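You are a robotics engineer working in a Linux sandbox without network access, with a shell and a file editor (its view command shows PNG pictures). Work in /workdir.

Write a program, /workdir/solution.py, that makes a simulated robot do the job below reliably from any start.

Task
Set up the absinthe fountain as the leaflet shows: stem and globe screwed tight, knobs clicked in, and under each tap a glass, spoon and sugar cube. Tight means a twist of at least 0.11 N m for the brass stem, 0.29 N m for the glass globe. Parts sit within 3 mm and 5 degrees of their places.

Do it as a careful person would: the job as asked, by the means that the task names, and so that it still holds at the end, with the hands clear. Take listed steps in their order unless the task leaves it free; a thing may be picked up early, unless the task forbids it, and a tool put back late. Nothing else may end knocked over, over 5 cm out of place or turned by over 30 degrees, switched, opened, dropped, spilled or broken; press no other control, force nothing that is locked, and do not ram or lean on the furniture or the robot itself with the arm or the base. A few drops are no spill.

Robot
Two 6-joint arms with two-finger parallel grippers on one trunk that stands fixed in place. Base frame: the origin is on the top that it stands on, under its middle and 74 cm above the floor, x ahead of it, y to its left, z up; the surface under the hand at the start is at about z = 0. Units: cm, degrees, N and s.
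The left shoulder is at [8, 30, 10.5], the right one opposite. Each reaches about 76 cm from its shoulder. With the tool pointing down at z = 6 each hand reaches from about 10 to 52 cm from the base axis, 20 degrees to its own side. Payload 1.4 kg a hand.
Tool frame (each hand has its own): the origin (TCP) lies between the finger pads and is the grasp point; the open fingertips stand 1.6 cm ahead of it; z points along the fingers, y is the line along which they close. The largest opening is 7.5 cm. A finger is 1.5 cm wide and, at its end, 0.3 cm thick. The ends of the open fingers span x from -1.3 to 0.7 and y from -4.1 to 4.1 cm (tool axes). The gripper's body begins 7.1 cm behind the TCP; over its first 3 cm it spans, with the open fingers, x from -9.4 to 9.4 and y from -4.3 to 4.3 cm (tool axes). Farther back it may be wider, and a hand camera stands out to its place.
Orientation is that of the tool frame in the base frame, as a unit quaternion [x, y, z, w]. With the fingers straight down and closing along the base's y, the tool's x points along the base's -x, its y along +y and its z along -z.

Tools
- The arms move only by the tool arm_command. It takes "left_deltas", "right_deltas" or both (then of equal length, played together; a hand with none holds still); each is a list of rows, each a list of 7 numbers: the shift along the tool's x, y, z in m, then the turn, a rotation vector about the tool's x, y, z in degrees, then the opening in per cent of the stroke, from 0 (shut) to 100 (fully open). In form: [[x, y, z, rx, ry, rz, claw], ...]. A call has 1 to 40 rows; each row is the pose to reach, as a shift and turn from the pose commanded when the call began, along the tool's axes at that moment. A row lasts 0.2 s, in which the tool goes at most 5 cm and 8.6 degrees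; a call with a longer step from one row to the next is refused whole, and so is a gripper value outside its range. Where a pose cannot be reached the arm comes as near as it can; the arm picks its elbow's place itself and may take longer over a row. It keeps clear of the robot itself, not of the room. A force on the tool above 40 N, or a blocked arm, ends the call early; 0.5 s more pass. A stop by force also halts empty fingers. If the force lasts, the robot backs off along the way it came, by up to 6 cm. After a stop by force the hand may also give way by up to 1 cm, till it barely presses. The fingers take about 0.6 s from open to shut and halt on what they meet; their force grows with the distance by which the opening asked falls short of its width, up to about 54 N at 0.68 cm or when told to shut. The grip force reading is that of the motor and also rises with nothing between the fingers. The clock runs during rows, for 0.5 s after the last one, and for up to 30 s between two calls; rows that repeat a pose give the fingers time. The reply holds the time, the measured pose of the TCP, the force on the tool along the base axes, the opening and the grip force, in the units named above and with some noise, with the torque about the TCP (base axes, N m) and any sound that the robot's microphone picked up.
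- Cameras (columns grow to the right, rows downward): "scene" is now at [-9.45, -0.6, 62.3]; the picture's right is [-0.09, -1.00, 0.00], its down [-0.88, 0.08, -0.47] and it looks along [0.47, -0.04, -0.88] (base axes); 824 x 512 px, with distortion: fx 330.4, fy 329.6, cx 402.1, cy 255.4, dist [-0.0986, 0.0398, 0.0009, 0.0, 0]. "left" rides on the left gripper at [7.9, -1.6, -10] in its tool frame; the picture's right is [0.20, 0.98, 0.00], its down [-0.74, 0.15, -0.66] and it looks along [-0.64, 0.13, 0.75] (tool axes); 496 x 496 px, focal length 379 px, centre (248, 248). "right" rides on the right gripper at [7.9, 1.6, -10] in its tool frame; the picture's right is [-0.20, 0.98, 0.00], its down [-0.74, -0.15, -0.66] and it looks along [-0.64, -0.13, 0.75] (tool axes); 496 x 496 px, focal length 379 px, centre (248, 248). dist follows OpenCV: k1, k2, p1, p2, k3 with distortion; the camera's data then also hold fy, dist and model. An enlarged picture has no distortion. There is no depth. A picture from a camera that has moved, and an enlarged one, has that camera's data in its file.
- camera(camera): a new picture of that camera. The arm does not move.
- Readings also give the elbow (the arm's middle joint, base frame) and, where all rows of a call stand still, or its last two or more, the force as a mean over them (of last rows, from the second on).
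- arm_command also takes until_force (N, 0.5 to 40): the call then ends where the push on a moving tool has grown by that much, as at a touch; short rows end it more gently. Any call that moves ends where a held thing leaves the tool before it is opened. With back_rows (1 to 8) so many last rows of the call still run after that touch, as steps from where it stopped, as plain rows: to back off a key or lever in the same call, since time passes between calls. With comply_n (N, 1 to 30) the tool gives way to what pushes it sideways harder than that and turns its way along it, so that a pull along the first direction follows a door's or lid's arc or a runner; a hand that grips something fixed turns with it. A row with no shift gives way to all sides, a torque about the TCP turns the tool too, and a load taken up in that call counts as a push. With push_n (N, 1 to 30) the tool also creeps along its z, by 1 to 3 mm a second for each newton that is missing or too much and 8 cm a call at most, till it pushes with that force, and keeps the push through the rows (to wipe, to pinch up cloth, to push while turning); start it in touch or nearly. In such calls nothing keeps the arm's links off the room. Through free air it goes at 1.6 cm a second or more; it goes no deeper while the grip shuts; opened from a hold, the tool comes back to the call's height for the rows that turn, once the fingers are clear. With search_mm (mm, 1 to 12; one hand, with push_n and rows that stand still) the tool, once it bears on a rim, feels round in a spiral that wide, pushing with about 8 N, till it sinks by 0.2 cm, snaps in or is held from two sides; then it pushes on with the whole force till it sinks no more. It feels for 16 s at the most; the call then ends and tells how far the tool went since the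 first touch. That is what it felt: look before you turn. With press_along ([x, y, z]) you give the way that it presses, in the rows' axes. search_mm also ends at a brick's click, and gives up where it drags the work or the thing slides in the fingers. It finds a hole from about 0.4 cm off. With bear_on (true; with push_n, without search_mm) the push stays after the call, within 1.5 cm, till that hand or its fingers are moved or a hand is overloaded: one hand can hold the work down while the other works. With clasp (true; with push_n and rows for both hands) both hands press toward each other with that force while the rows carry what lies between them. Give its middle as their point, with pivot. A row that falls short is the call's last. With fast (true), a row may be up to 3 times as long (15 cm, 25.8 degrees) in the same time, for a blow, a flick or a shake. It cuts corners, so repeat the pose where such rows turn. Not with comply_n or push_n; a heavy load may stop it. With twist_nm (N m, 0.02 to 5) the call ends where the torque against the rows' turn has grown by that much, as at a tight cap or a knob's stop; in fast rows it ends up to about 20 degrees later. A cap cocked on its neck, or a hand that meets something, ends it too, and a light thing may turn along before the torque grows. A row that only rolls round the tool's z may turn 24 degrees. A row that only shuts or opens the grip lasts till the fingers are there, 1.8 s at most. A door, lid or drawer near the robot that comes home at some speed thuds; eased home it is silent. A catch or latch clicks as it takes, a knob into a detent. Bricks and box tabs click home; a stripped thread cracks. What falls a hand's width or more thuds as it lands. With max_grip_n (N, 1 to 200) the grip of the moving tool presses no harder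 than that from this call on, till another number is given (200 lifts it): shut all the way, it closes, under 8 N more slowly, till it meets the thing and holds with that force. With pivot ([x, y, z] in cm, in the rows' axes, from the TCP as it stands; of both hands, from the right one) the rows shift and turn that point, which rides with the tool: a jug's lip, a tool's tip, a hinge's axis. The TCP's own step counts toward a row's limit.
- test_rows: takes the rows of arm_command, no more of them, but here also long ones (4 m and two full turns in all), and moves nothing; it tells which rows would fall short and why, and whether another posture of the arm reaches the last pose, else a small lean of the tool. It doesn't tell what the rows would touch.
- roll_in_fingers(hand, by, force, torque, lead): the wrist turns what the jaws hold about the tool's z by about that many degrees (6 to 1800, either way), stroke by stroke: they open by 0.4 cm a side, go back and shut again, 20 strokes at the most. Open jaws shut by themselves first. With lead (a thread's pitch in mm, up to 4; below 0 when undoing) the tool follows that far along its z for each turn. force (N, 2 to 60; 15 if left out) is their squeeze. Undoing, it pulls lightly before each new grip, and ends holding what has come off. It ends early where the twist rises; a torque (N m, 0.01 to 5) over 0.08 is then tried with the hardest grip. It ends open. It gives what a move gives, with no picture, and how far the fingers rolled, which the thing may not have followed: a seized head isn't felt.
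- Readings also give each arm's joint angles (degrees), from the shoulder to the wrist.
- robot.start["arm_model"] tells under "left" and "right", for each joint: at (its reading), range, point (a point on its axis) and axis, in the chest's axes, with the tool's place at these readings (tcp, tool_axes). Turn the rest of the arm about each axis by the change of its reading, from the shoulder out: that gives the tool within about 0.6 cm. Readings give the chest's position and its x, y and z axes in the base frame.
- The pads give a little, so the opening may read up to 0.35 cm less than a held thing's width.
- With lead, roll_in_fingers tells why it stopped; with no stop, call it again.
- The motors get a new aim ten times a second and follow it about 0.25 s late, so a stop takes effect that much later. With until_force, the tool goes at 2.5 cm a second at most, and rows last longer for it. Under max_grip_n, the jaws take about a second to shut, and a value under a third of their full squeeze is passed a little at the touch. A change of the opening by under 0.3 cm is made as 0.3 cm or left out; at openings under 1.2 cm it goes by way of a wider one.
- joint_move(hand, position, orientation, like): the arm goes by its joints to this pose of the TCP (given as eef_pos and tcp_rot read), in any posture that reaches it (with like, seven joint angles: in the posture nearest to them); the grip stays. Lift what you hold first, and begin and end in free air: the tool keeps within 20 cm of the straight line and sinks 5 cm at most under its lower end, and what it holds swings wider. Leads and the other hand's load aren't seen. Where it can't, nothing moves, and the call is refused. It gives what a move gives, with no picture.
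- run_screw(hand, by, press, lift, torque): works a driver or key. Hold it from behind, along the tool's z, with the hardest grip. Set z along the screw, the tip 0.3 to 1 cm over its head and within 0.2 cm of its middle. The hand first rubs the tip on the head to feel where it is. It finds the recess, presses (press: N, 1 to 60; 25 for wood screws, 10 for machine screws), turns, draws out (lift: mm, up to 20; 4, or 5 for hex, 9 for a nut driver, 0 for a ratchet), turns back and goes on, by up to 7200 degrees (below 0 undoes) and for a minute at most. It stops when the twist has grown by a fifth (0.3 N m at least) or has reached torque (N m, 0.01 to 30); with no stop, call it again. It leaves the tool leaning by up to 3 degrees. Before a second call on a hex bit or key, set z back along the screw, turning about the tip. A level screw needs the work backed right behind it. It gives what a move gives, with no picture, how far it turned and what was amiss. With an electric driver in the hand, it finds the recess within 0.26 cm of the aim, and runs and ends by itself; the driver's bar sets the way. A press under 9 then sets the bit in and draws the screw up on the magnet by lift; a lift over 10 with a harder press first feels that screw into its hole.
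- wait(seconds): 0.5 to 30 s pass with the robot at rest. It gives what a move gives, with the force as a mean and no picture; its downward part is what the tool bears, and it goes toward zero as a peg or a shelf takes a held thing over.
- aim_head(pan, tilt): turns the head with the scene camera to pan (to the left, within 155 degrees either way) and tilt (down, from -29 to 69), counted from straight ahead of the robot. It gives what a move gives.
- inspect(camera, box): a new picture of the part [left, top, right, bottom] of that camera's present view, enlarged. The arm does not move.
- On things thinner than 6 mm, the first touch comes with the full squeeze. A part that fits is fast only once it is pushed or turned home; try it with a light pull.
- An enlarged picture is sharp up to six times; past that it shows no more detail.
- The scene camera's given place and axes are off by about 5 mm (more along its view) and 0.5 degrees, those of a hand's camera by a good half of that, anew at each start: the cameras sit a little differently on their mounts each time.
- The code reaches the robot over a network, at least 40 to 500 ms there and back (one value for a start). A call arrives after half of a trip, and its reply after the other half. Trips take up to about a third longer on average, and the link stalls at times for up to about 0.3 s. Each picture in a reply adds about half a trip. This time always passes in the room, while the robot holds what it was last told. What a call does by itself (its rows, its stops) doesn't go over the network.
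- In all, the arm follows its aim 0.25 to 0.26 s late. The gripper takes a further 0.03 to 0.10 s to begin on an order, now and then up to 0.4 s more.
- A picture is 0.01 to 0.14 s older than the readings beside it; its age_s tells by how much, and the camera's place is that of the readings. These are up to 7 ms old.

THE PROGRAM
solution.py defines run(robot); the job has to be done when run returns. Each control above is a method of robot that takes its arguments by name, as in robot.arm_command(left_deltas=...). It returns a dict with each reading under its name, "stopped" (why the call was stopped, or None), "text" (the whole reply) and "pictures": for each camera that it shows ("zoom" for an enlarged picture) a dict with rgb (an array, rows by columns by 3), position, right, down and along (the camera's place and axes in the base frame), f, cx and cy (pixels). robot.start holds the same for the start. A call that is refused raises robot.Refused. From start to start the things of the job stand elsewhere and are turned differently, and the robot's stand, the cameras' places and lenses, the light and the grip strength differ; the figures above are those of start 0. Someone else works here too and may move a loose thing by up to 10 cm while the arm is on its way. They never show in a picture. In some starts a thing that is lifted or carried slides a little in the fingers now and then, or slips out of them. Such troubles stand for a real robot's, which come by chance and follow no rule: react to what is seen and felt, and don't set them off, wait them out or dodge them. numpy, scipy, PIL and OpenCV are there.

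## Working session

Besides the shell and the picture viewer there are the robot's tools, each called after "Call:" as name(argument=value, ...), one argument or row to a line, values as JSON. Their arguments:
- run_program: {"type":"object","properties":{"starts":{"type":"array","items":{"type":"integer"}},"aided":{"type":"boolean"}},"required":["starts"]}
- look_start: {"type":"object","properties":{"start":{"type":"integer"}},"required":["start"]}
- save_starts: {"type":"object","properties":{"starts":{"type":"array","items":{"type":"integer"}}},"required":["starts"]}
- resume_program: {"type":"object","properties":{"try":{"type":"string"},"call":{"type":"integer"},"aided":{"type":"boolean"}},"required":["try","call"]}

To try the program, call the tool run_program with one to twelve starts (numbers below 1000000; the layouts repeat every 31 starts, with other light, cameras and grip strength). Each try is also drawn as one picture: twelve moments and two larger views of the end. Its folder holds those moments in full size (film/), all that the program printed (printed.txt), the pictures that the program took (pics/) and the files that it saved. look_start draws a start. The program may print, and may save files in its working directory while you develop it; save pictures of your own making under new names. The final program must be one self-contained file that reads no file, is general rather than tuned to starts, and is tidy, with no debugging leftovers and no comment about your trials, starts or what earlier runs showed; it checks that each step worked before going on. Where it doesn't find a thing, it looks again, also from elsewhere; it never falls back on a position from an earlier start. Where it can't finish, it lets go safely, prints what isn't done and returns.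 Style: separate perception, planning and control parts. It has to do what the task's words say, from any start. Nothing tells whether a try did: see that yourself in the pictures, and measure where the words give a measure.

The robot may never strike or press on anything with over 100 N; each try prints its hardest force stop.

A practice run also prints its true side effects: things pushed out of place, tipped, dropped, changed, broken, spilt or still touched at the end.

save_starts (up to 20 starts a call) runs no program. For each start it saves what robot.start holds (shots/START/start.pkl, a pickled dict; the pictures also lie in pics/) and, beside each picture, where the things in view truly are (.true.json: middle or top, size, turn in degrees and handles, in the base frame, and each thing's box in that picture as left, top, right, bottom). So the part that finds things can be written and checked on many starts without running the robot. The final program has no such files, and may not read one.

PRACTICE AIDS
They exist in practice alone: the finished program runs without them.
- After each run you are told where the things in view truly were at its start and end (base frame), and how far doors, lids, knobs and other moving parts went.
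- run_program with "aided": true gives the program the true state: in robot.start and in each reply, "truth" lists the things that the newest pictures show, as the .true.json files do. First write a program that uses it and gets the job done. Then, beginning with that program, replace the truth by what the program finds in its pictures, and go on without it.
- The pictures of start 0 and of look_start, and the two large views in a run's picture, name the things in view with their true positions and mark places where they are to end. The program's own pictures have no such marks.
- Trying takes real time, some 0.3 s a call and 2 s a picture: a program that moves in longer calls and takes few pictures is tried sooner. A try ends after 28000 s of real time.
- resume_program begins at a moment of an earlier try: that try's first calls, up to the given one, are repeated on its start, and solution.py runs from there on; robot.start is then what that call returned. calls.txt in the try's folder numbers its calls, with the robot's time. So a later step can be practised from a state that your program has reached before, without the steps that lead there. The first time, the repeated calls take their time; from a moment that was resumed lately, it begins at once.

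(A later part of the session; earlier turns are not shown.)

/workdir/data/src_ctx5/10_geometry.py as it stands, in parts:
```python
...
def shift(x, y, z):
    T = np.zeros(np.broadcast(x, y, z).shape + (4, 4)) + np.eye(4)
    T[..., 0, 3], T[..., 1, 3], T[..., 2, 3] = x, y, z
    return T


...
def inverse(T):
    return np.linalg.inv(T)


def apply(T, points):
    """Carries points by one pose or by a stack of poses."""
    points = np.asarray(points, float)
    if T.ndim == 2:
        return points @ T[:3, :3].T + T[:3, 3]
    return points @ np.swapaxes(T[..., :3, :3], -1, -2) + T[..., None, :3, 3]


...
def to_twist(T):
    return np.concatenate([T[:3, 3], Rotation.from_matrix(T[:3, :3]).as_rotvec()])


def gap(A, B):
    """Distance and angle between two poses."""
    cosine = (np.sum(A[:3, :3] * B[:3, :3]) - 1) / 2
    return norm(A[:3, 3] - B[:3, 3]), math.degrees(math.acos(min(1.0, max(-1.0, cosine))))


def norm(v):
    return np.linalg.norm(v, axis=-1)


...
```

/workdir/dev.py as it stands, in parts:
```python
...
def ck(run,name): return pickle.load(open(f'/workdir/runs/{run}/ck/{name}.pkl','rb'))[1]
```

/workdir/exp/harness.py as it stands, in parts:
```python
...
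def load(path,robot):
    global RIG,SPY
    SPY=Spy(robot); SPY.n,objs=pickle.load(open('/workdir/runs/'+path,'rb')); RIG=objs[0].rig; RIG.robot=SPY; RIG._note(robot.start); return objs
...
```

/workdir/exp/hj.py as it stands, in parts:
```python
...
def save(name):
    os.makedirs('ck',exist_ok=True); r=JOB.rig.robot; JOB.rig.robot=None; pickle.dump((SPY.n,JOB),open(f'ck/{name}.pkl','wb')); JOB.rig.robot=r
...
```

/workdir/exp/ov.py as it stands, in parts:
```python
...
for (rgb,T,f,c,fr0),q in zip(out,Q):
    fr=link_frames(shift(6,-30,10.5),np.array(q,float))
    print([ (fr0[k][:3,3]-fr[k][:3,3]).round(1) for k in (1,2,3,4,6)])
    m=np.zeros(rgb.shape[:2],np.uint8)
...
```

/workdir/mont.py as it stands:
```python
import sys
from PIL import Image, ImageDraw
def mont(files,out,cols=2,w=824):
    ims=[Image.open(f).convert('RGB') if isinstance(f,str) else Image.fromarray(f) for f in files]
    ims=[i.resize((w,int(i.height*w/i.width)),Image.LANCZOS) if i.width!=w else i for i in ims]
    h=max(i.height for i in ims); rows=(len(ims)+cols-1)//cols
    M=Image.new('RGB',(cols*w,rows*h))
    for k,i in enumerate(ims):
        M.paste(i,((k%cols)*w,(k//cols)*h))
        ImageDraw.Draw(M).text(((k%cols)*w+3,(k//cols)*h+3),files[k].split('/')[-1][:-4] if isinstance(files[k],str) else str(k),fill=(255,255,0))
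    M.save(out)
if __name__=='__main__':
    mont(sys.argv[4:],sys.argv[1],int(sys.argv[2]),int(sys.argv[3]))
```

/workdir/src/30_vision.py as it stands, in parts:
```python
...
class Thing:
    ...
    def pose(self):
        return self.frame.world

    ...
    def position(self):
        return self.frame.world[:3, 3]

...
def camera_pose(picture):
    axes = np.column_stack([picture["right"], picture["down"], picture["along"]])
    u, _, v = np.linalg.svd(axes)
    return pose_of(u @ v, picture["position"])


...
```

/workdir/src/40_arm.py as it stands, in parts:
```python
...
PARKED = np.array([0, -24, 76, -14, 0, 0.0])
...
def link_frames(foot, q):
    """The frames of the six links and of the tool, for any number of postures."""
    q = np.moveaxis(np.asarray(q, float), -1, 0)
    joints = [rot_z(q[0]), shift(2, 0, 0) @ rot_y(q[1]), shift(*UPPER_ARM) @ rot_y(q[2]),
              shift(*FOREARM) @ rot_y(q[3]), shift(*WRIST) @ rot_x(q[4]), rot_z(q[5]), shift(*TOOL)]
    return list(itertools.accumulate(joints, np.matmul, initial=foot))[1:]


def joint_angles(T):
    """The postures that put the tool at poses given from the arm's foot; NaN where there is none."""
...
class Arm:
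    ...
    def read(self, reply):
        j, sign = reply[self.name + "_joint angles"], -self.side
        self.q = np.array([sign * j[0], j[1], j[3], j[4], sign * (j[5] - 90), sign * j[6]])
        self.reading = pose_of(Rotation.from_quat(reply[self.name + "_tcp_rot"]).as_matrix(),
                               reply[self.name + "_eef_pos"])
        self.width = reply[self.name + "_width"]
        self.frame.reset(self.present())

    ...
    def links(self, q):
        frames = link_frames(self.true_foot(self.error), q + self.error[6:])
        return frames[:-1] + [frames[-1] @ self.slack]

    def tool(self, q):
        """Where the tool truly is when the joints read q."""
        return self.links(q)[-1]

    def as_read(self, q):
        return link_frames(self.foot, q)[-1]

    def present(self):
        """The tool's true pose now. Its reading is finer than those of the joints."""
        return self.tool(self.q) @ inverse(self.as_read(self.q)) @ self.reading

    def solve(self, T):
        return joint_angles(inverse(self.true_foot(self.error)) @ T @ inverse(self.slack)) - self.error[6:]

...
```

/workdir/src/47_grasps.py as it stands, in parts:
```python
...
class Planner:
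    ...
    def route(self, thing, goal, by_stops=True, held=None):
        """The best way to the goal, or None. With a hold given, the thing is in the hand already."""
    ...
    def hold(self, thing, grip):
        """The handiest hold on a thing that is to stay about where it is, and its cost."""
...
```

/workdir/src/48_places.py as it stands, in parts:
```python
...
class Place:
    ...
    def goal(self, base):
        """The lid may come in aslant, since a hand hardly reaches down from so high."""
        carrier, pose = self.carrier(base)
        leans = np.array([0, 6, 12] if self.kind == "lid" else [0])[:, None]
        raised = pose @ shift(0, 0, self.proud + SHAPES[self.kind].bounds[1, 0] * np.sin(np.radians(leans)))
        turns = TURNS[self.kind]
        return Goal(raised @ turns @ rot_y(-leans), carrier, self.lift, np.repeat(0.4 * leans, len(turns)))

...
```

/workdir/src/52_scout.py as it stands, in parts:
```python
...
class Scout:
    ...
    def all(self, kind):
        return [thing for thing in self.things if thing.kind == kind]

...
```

View /workdir/pics/ov.png

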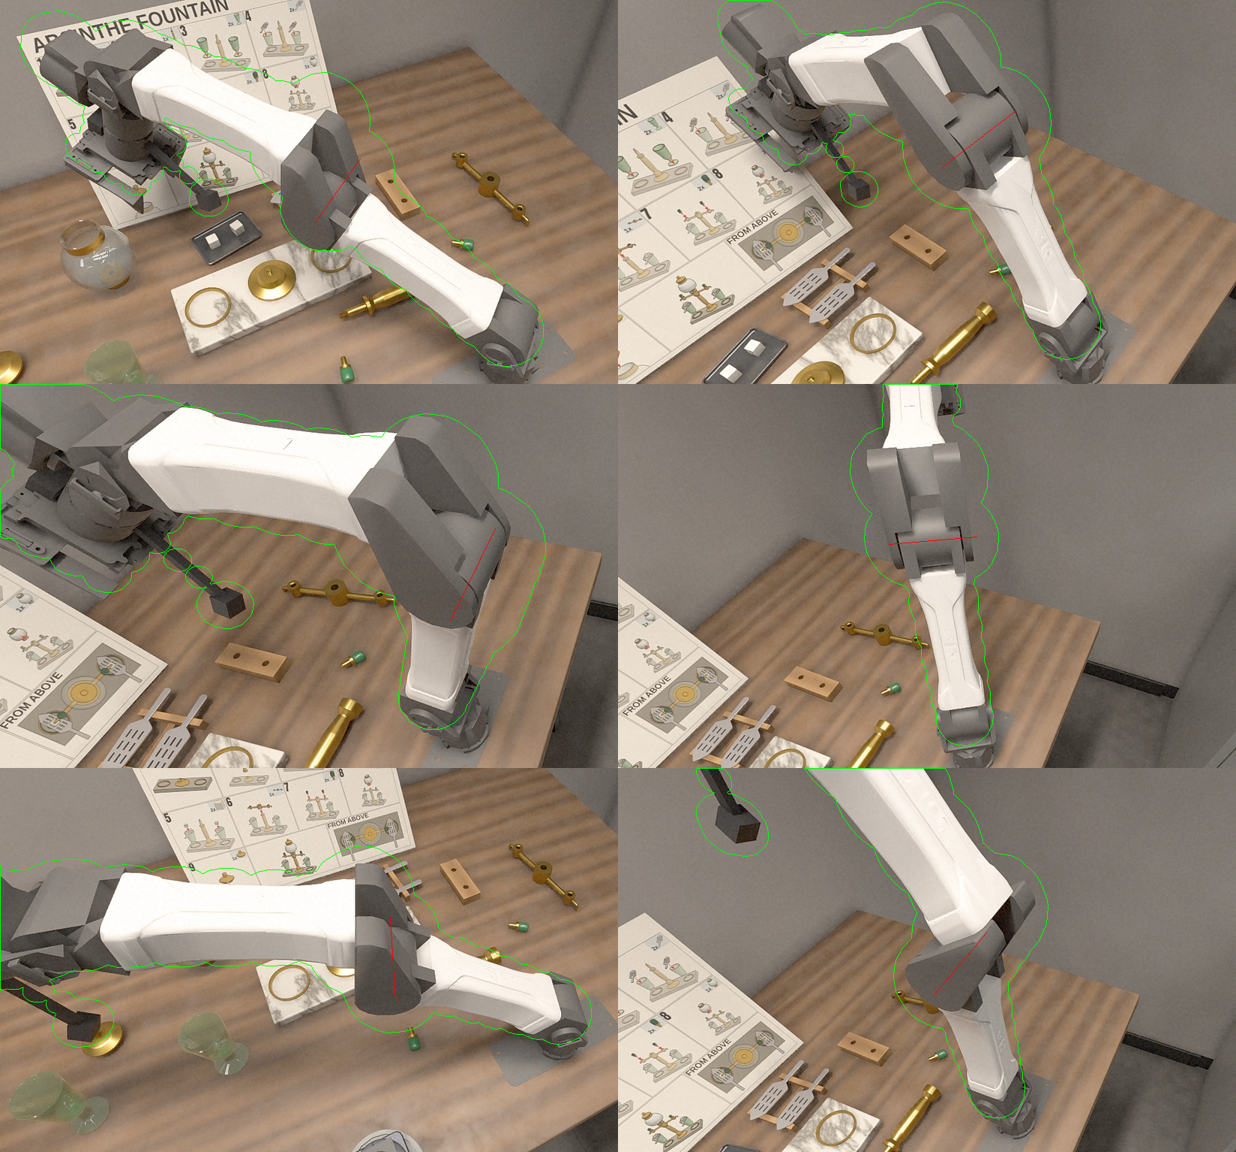

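```bash
cd /workdir; cat > exp/c1.py <<'E'
from dev import *
import glob,json
for s in range(6):
    f=sorted(glob.glob(f'runs/042_start{s}/ck/*'))[-1]
    J=pickle.load(open(f,'rb'))[1]
    tr=[t for g in glob.glob(f'shots/{s}/pics/*scene*.true.json') for t in (lambda d: d if isinstance(d,list) else d.get('things',d))(json.load(open(g))) if 'marble' in t['name']]
    print(s,'base est-true',J.base.position[:2]-np.array(tr[0]['centre'][:2]) if tr else None,'head',to_twist(J.rig.head_error)*[1,1,1,57,57,57])
    for a in J.rig.arms: print('   ',a.name,a.error, 'lens',to_twist(inverse(a.mount)@a.lens.expected)*[1,1,1,57,57,57])
E
./py exp/c1.py
```

```text
0 base est-true [0.42 0.15] head [-0.04 -0.03 -0.04 -0.35  0.14 -0.12]
    left [ 0.24  0.41  0.31  0.25 -0.82  0.03  0.12  0.46  0.62 -1.34  1.59  0.69] lens [-0.35 -0.23 -0.29  0.27 -0.05  0.08]
    right [ 1.4  -0.52  0.03 -0.57 -0.64 -0.28 -1.07  0.95  0.08  2.8  -3.81  1.42] lens [ 0.07 -0.03  0.57  0.21  0.08 -0.01]
1 base est-true [-0.54 -0.69] head [ 0.01 -0.08 -0.56  0.15  0.16 -0.1 ]
    left [ 0.61 -0.15  0.37  0.29 -0.64 -0.05 -0.23  0.64  1.03  1.11  1.32  0.13] lens [ 0.07 -0.04  0.14 -0.12 -0.05 -0.07]
    right [-1.85 -0.26  0.2  -0.01 -0.7  -0.06 -0.21  0.88 -0.46 -2.12  0.91 -1.77] lens [ 0.45 -0.29 -0.2   0.13  0.14 -0.05]
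2 base est-true [-0.18  0.02] head [-0.03 -0.12 -0.67  0.12  0.27 -0.2 ]
    left [ 0.59  0.79 -0.17  0.25 -1.39  0.19  0.77  0.85 -0.02  1.92  2.18 -6.6 ] lens [-0.04 -0.21 -0.75  0.13 -0.17 -0.25]
    right [-0.83 -0.18  0.5  -0.47 -0.65  0.05  0.19  0.54  0.58 -2.14  0.99  0.82] lens [ 0.05 -0.35  0.25  0.16 -0.1  -0.01]
3 base est-true [ 0.35 -0.08] head [-0.   -0.1  -0.64  0.48 -0.22  0.17]
    left [ 0.12  0.09  0.03  0.36 -1.08  0.11  0.45  0.33  0.51 -0.36  1.47  0.68] lens [-0.27 -0.39 -0.65  0.15 -0.14 -0.13]
    right [ 1.31  0.29 -0.17 -0.08 -0.55  0.01  0.05  0.59 -0.22  3.45  1.62 -2.64] lens [ 0.03 -0.04 -0.28  0.06  0.08  0.03]
4 base est-true [-0.4  -0.53] head [-0.01 -0.1  -0.56 -0.01 -0.06  0.02]
    left [ 0.48 -1.15 -0.07  0.05 -0.88 -0.16 -0.65  0.51  0.31  1.88 -2.64  4.75] lens [-0.11  0.01 -0.06  0.22 -0.01 -0.06]
    right [-0.41 -0.34 -0.   -0.01 -1.04  0.1   0.42  1.2  -0.58  0.29  2.55 -1.6 ] lens [-0.19 -0.36  0.18  0.16  0.13  0.14]
5 base est-true [ 0.05 -0.04] head [-0.04 -0.08 -0.17 -0.16  0.3  -0.26]
    left [-1.44 -0.54  0.27  0.08 -0.68 -0.05 -0.2   0.79 -0.36 -2.92 -2.59  0.31] lens [ 0.32 -0.01  0.92  0.36  0.04 -0.05]
    right [ 2.14  0.14 -0.21  0.04 -1.1   0.06  0.26  1.09  0.71  5.37  1.35 -0.39] lens [ 0.05 -0.17  0.09  0.17  0.36  0.11]
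```

```bash
cd /workdir; cat > exp/c1.py <<'E'
from dev import *
import glob,json
J=pickle.load(open(sorted(glob.glob('runs/042_start5/ck/*'))[-1],'rb'))[1]
fs=sorted(glob.glob('runs/042_start5/pics/0[0-4]*_zoom.json')); ims=[]
for f in fs:
    d=json.load(open(f))
    if d['f']<420:
        rgb=np.array(Image.open(f[:-5]+'.png').convert('RGB')); T=camera_pose(d)@J.rig.head_error; print(f,d['along'])
        for arm in J.rig.arms:
            for fr,col in ((link_frames(arm.foot,PARKED),(0,255,0)),(arm.links(PARKED),(255,0,0))):
                P=np.vstack([apply(fr[1],[[0,0,0]]),apply(fr[1],[[0,0,26.4]])]+[apply(fr[0],[[4*np.cos(a),4*np.sin(a),-10.5]]) for a in np.linspace(0,6.3,20)])
                S=apply(inverse(T),P); px=(d['f']*S[:,:2]/S[:,2:]+[d['cx'],d['cy']]).astype(np.int32)
                if S[:,2].min()>1: cv2.polylines(rgb,[px[:2],px[2:]],False,col,1)
        ims.append(rgb)
Image.fromarray(np.hstack(ims[-2:])).save('pics/ov.png')
E
./py exp/c1.py
```

```text
runs/042_start5/pics/009_zoom.json [0.5751, 0.0011, -0.8181]
runs/042_start5/pics/013_zoom.json [0.4641, 0.3364, -0.8194]
runs/042_start5/pics/035_zoom.json [0.4931, -0.2925, -0.8193]
runs/042_start5/pics/043_zoom.json [0.2569, 0.5127, -0.8192]
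```

View /workdir/pics/ov.png

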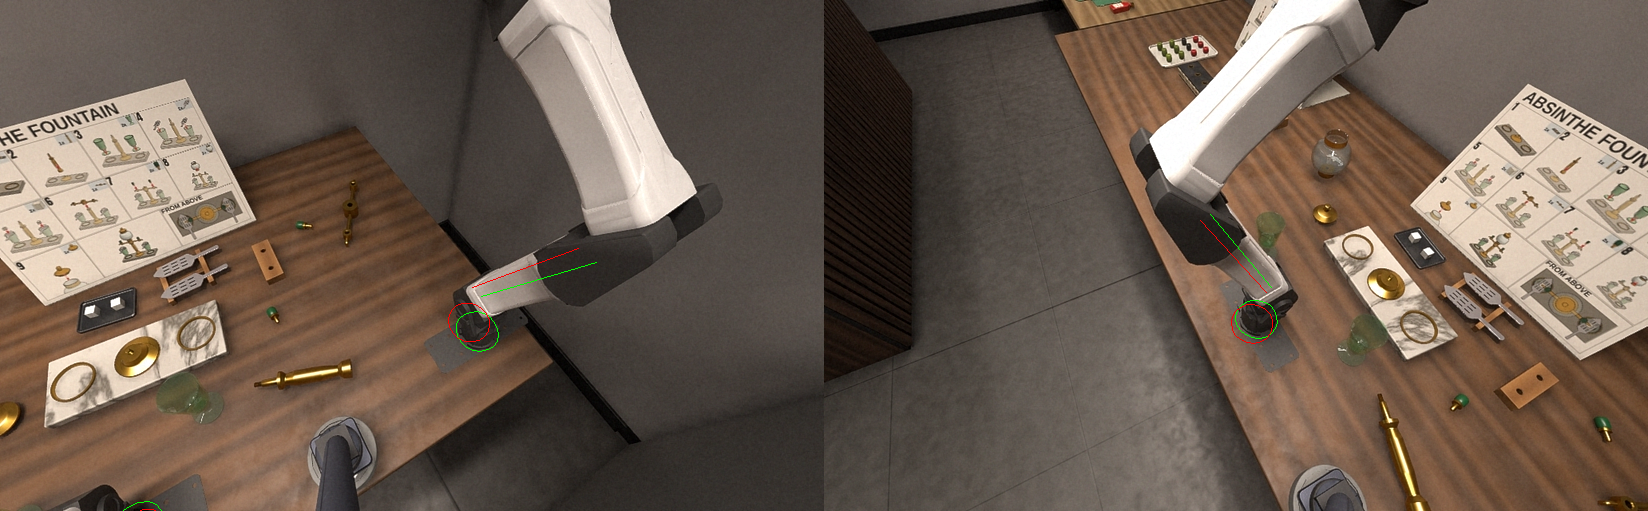

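```bash
cd /workdir; cat > exp/c1.py <<'E'
from dev import *
import glob,json
for s in (5,0):
  for f in sorted(glob.glob(f'runs/042_start{s}/ck/*'))[1:14:2]:
    J=pickle.load(open(f,'rb'))[1]
    for a in J.rig.arms:
        if norm(a.q-PARKED)>9: print(a.name,a.q,a.reading[:3,3]-a.as_read(a.q)[:3,3],'%.2f'%gap(a.reading,a.as_read(a.q))[1],'true-read q',joint_angles(inverse(a.foot)@a.present())-a.q)
E
./py exp/c1.py
```

```text
left [-26.7 -29.7 125.5  52.8 -25.1 -33.8] [0.01 0.02 0.02] 0.07 true-read q [-4.   -1.79 -0.48  0.4  -4.66 -3.09]
left [ 11.6 -14.1 112.3  61.6   7.7  14.4] [-0.   -0.   -0.01] 0.10 true-read q [-1.01 -3.18  1.44 -1.88 -2.75 -0.5 ]
left [ 7.1 15.3 80.7 76.5  5.  11.3] [0.02 0.03 0.02] 0.10 true-read q [-0.87 -2.88  2.79 -3.33 -2.67 -0.54]
left [-10.1  -3.2 102.3  76.2  40.9  79.1] [ 0.   -0.   -0.03] 0.09 true-read q [-2.4  -3.27  2.12 -4.03 -3.23 -2.72]
left [-10.1  -1.9  94.4  83.1  40.8  79.1] [0.02 0.01 0.03] 0.15 true-read q [-2.37 -3.33  2.14 -4.13 -3.17 -2.61]
left [-33.1  -8.3 106.3  63.4  -8.6 -27.2] [ 0.03 -0.03  0.01] 0.07 true-read q [-3.19 -1.49  0.3  -1.7  -3.75 -2.44]
left [-28.8   4.4  88.7  84.7  12.8  68.9] [-0.01 -0.03  0.  ] 0.11 true-read q [-3.11 -2.15  1.44 -3.15 -2.96 -2.52]
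left [-76.5   3.6 109.1  21.2 -27.4 -24.1] [ 0.02 -0.01  0.05] 0.19 true-read q [ 0.26 -0.51  0.81 -0.64  1.31  1.37]
right [  1.6 -38.6 135.   45.7 -33.2 -41.8] [ 0.03 -0.01  0.03] 0.10 true-read q [-3.18  3.96 -1.34  1.89 -4.76 -0.83]
right [60.8 14.6 78.6 71.9  8.5 24.5] [ 0.02 -0.03  0.01] 0.05 true-read q [-3.64  1.93 -1.05  3.03 -3.63 -0.93]
right [38.4 50.7 47.2 66.1  5.3  8.7] [-0.01  0.01 -0.02] 0.09 true-read q [-2.57  4.61 -7.14  6.17 -3.33 -0.03]
right [38.4 52.9 36.1 75.2  5.2  8.6] [ 0.04 -0.01  0.03] 0.15 true-read q [ -2.58   6.84 -11.75   8.35  -3.26   0.06]
right [38.3 54.9 29.7 79.4  5.2  8.6] [-0.    0.   -0.01] 0.08 true-read q [-2.52   nan   nan   nan -3.28 -0.02]
right [38.3 54.9 29.7 79.4  5.2  8.6] [-0.    0.   -0.01] 0.08 true-read q [-2.52   nan   nan   nan -3.27  0.01]
```

```bash
cd /workdir; python - <<'E'
s=open('/workdir/exp/ov.py').read()
s=s.replace("fr=link_frames(shift(6,-30,10.5),np.array(q,float))","foot=shift(6.35,-30.08,10.5); qt=joint_angles(inverse(foot)@fr0[-1]); print(q,qt); fr=link_frames(foot,np.nan_to_num(qt))")
s=s.replace("    print([ (fr0[k]","    #print([ (fr0[k]")
open('/workdir/exp/ov.py','w').write(s)
E
./py exp/ov.py runs/044_start3/wrist.pkl; cat > exp/c1.py <<'E'
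from dev import *
J=ck('042_start5','0582'); a=J.rig.arms[1]
k=min(J.scout.all('knob'),key=lambda t:norm(t.middle-[46.2,-11.8,.9]))
r=J.planner.route(k,J.places[8].goal(J.base)) or J.planner.route(k,J.places[9].goal(J.base))
T=k.pose@r.hold.grasp; print(r.hold.arm.name,T[:3,3],a.solve(T),joint_angles(inverse(a.foot)@T))
E
./py exp/c1.py; python - <<'E'
import pickle
d=pickle.load(open('/workdir/shots/5/start.pkl','rb'))
for j in d['arm_model']['right']['joints'] if 'joints' in d['arm_model']['right'] else d['arm_model']['right'].items(): print(j)
E
```

```text
[38, 55, 30, 60, 0, 0] [37.92   nan   nan   nan  2.18 -2.57]
[0, 20, 90, 20, 0, 0] [ 0.39 21.72 86.21 23.36  1.26 -2.23]
[0, -20, 110, 30, 0, 0] [  1.07 -16.71 107.86  33.16   2.57  -1.89]
[-60, 20, 60, 30, 0, 0] [-58.62  19.76  59.66  33.79   2.5   -1.83]
[70, 50, 30, 20, 0, 0] [69.71 55.11 21.58 27.18  1.02 -4.01]
[0, 0, 30, 60, 0, 0] [ 2.28  2.85 27.15 63.68  3.65 -3.13]
right [ 46.67 -10.92   2.12] [ 31.63  49.35  58.26  67.36   8.71 -17.82] [ 30.97  56.6   46.1   78.31  10.94 -19.12]
('at', [0.35, 24.83, 0.0, 73.6, 81.6, 89.76, 0.36])
('range', [[-148.0, 173.0], [-88.0, 118.0], [0.0, 0.0], [2.0, 175.0], [-88.0, 88.0], [2.0, 178.0], [-118.0, 118.0]])
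('point', [[6.0, -30.0, -4.09], [8.0, -29.99, 0.0], [8.0, -29.99, 0.0], [19.09, -29.92, 23.96], [44.2, -29.76, 26.31], [48.15, -29.74, 18.91], [44.19, -29.75, 15.38]])
('axis', [[0.0, 0.0, 1.0], [-0.0062, 1.0, 0.0], [0.0, 0.0, 0.0], [-0.0062, 1.0, 0.0], [-0.0062, 1.0, 0.0], [-1.0, -0.0062, 0.0005], [-0.0005, 0.0043, -1.0]])
('slides', [False, False, False, False, False, False, False])
('tcp', [39.79, -29.69, 2.28])
('tool_axes', [[-1.0, 0.0001, 0.0005], [0.0001, 1.0, 0.0043], [-0.0005, 0.0043, -1.0]])
```

```bash
cd /workdir; ls runs/042_start5/pics | grep -E "^(58[6-9]|59|60[0-3]).*json"; cat > exp/c1.py <<'E'
from dev import *
import json
J=ck('042_start5','0582'); a=J.rig.arms[1]
for n in ('588','602'):
    R=camera_pose(json.load(open(f'runs/042_start5/pics/{n}_right.json')))@inverse(a.mount)
    q=joint_angles(inverse(a.foot)@R); T=a.tool(q)
    for dz in ((0,-2.4) if n=='602' else (0,)):
        T2=shift(0,0,dz)@T; print(n,dz,a.solve(T2),joint_angles(inverse(a.foot)@T2))
E
./py exp/c1.py
```

```text
586_zoom.json
587_zoom.json
589_zoom.json
590_left.json
598_zoom.json
599_left.json
602_scene.json
603_zoom.jsonTraceback (most recent call last):
  File "/workdir/exp/c1.py", line 5, in <module>
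    R=camera_pose(json.load(open(f'runs/042_start5/pics/{n}_right.json')))@inverse(a.mount)
                            ~~~~^^^^^^^^^^^^^^^^^^^^^^^^^^^^^^^^^^^^^^^^
FileNotFoundError: [Errno 2] No such file or directory: 'runs/042_start5/pics/588_right.json'
```

View /workdir/pics/ov.png

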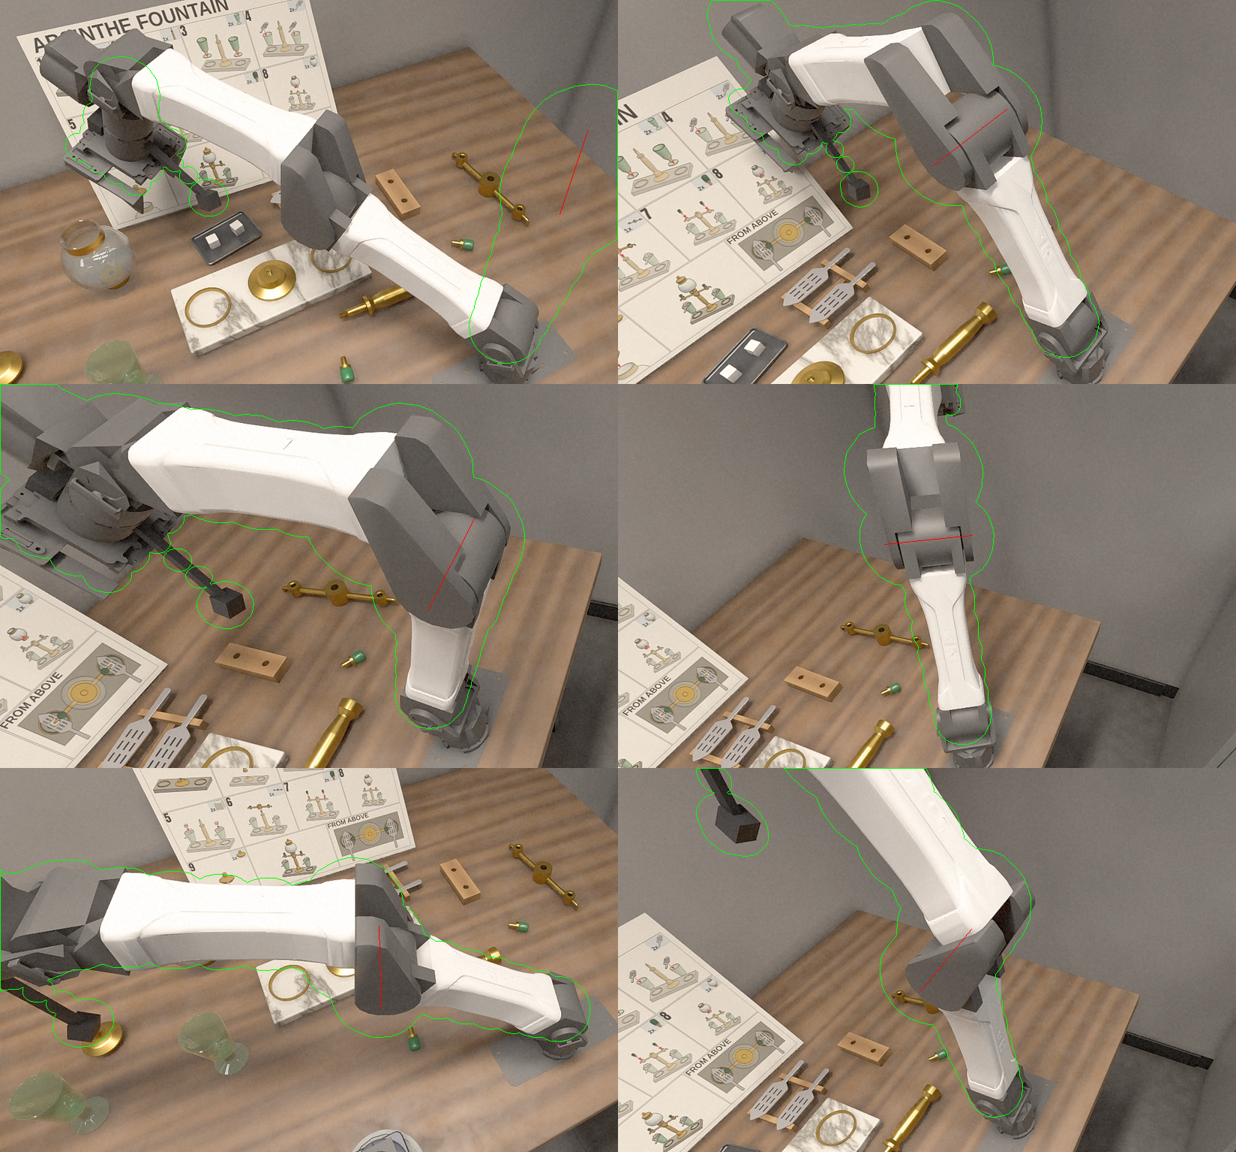

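```bash
cd /workdir; cat exp/world.py exp/feas3.py; ls shots | tr '\n' ' '
```

```text
from dev import *
KIND.update({'small wooden block':'block','spoon rest':'rest','sugar dish':'dish','pick block':'pick block'})
class FakeRig:
    def __init__(s):
        s.arms=[Arm('left',1),Arm('right',-1)]; s.head_pose=shift(-9,0,62)
        for a in s.arms:
            a.q=PARKED.copy(); a.reading=a.as_read(a.q); a.width=7.5; a.frame.reset(a.present())
    def other(s,a): return s.arms[a is s.arms[0]]
def world(s):
    truth=pickle.load(open(f'/workdir/data/survey{s}.pkl','rb'))[0]; things=[]
    for t in truth:
        k=KIND.get(t['name']); c=np.array(t['centre'])
        if k is None: continue
        if k in('stem','knob'): T=shift(*c)@rot_z(t['yaw'])@rot_y(t['tilt'])@shift(0,0,-t['size'][2]/2)
        else: T=shift(c[0],c[1],t['foot_top_z'][0])@rot_z(t['yaw'])@shift(0,2.38*(k=='spoon'),0)
        th=Thing(k,Frame()); stand(th,T,.1,1); things.append(th)
    b=[t.position[1] for t in things if t.kind=='block']
    things.append(Thing('leaflet',Frame(shift(53,(b[0] if b else -71.5)+22.5,0))))
    return things
def goals(base,flip=0):
    R=rot_z(flip); top=BOSS_TOP+STEM_COLLAR
    g=[('stem',shift(0,0,STUD_TOP),6,shift(0,0,BOSS_TOP))]
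    for x in(-1,1): g.append(('glass',shift(x*RING_X,0,SLAB_TOP),0,None))
    for x in(-1,1): g.append(('spoon',R@shift(x*RING_X,0,SLAB_TOP+GLASS_HEIGHT),0,None))
    for x in(-1,1): g.append(('cube',shift(x*RING_X,0,SLAB_TOP+GLASS_HEIGHT+.2),0,None))
    g.append(('crossarm',shift(0,0,top),0,None))
    for x in(-1,1): g.append(('knob',shift(x*SOCKET_X,0,top+SOCKET_TOP-KNOB_PIN),0,None))
    g.append(('globe',shift(0,0,BOSS_TOP+STEM_TOP),4,shift(0,0,top+3)))
    g.append(('lid',shift(0,0,top+3+GLOBE_HEIGHT-LID_PLUG),0,None))
    return g
top=BOSS_TOP+STEM_COLLAR
def goals(flip=0):
    g=[('stem',shift(0,0,4.35),2.3)]
    for x in(-1,1): g.append(('glass',shift(x*RING_X,0,SLAB_TOP),2))
    for x in(-1,1): g.append(('spoon',shift(x*RING_X,0,SLAB_TOP+GLASS_HEIGHT)@rot_z(flip),1.5))
    for x in(-1,1): g.append(('cube',shift(x*RING_X,0,SLAB_TOP+GLASS_HEIGHT+.2),1.5))
    g.append(('crossarm',shift(0,0,top),5.3))
    for x in(-1,1): g.append(('knob',shift(x*SOCKET_X,0,top+SOCKET_TOP-KNOB_PIN),2.6))
    g.append(('globe',shift(0,0,top+3.3),2))
    g.append(('lid',shift(0,0,top+3+GLOBE_HEIGHT-LID_PLUG),2))
    return g
def why(space,grip,tools,lift,n=3):
    arm=space.arm; rows=[]; sh=tools.shape[:2]; tools=tools.reshape(-1,4,4); st=[(0,0,grip.opening),(0,lift,grip.width),(grip.back,0,grip.opening)]
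    qs=[arm.solve(shift(0,0,u)@tools@shift(0,0,-b)) for b,u,w in st]
    room=np.min([np.minimum(joint_room(q),80-np.abs(np.nan_to_num(q[:,4]))) for q in qs],0)
    ok=np.flatnonzero(room>1.6)
    if not len(ok): i=room.argmax(); print('    ',arm.name,'ik only: room %.1f'%room[i],divmod(i,sh[1]),[q[i].round() for q in qs]); return
    g=np.array([space.clearance(q[ok],s[2]) for q,s in zip(qs,st)])
    for k in np.argsort(-g.min(0))[:n]:
        i=ok[k]; j=g[:,k].argmin(); fr=[(Space(arm,[t]).clearance(qs[j][i],st[j][2])[0],t.kind) for t in space.things]; own=Space(arm,[]).clearance(qs[j][i],st[j][2])[0]
        print('    ',arm.name,divmod(int(i),sh[1]),'room %.1f'%room[i],g[:,k],qs[j][i].round(),'own %.2f'%own,[(round(a,1),b) for a,b in fr if a<own-1e-3 and a<.6])
def table_of(things):
    pts=np.array([t.position[:2] for t in things if t.kind in GRIPS or t.kind in('base','block','rest','dish')]); h=ConvexHull(pts).equations
    g=np.array(list(itertools.product(np.arange(14,52,4.),np.arange(-100,100,4.))))
    return g[(g@h[:,:2].T+h[:,2]).max(1)<3]
def goal_of(base,kind,P,lift):
    t=TURNS[kind]
    if kind=='lid': return Goal([P@shift(0,0,2.8*np.sin(np.radians(l)))@t@rot_y(-l) for l in(0,6,12)],base,lift,np.repeat([0,2,5],36))
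    return Goal(P@t,base,lift)
from world import *
print({k:[(round(lean(p),1),p[:3,3]) for p in v] for k,v in RESTS.items() if k in('stem','knob','glass')})
seed=int(sys.argv[1]); rng=np.random.default_rng(seed)
for s in range(16):
    rig=FakeRig(); things=world(s); base=things[0]; done=[]; out=[]; t0=time.time()
    for th in things:
        if th.kind=='knob' or (seed and th.kind=='stem' and 0): th.frame.reset(shift(*th.middle[:2],0)@rot_z(rng.uniform(0,360))@RESTS[th.kind][0])
    PL=Planner(rig.arms,things,table_of(things),np.array([-9,0,62.]))
    flip=180 if s in(2,5,6,8,9,13,14) else 0
    for kind,P,lift in goals(flip):
        ths=[t for t in things if t.kind==kind and t not in done]
        if not ths: continue
        th=ths[0]; goal=goal_of(base,kind,P,lift); txt=''
        for i in range(5):
            r=PL.route(th,goal)
            if r is None: txt+='!!!'; break
            cost,(arm,grip,grasp),where=r; txt+=arm.name[0] if grip.firm else arm.name[0].upper()
            if where is goal: break
            th.frame.reset(where.pose)
        done.append(th); th.frame.reset(base.pose@P); out.append(kind[:3]+':'+txt)
    print('%2d'%s,*out,'%.1fs'%(time.time()-t0))
0 1 10 11 12 13 14 15 2 3 4 5 6 7 8 9 
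```

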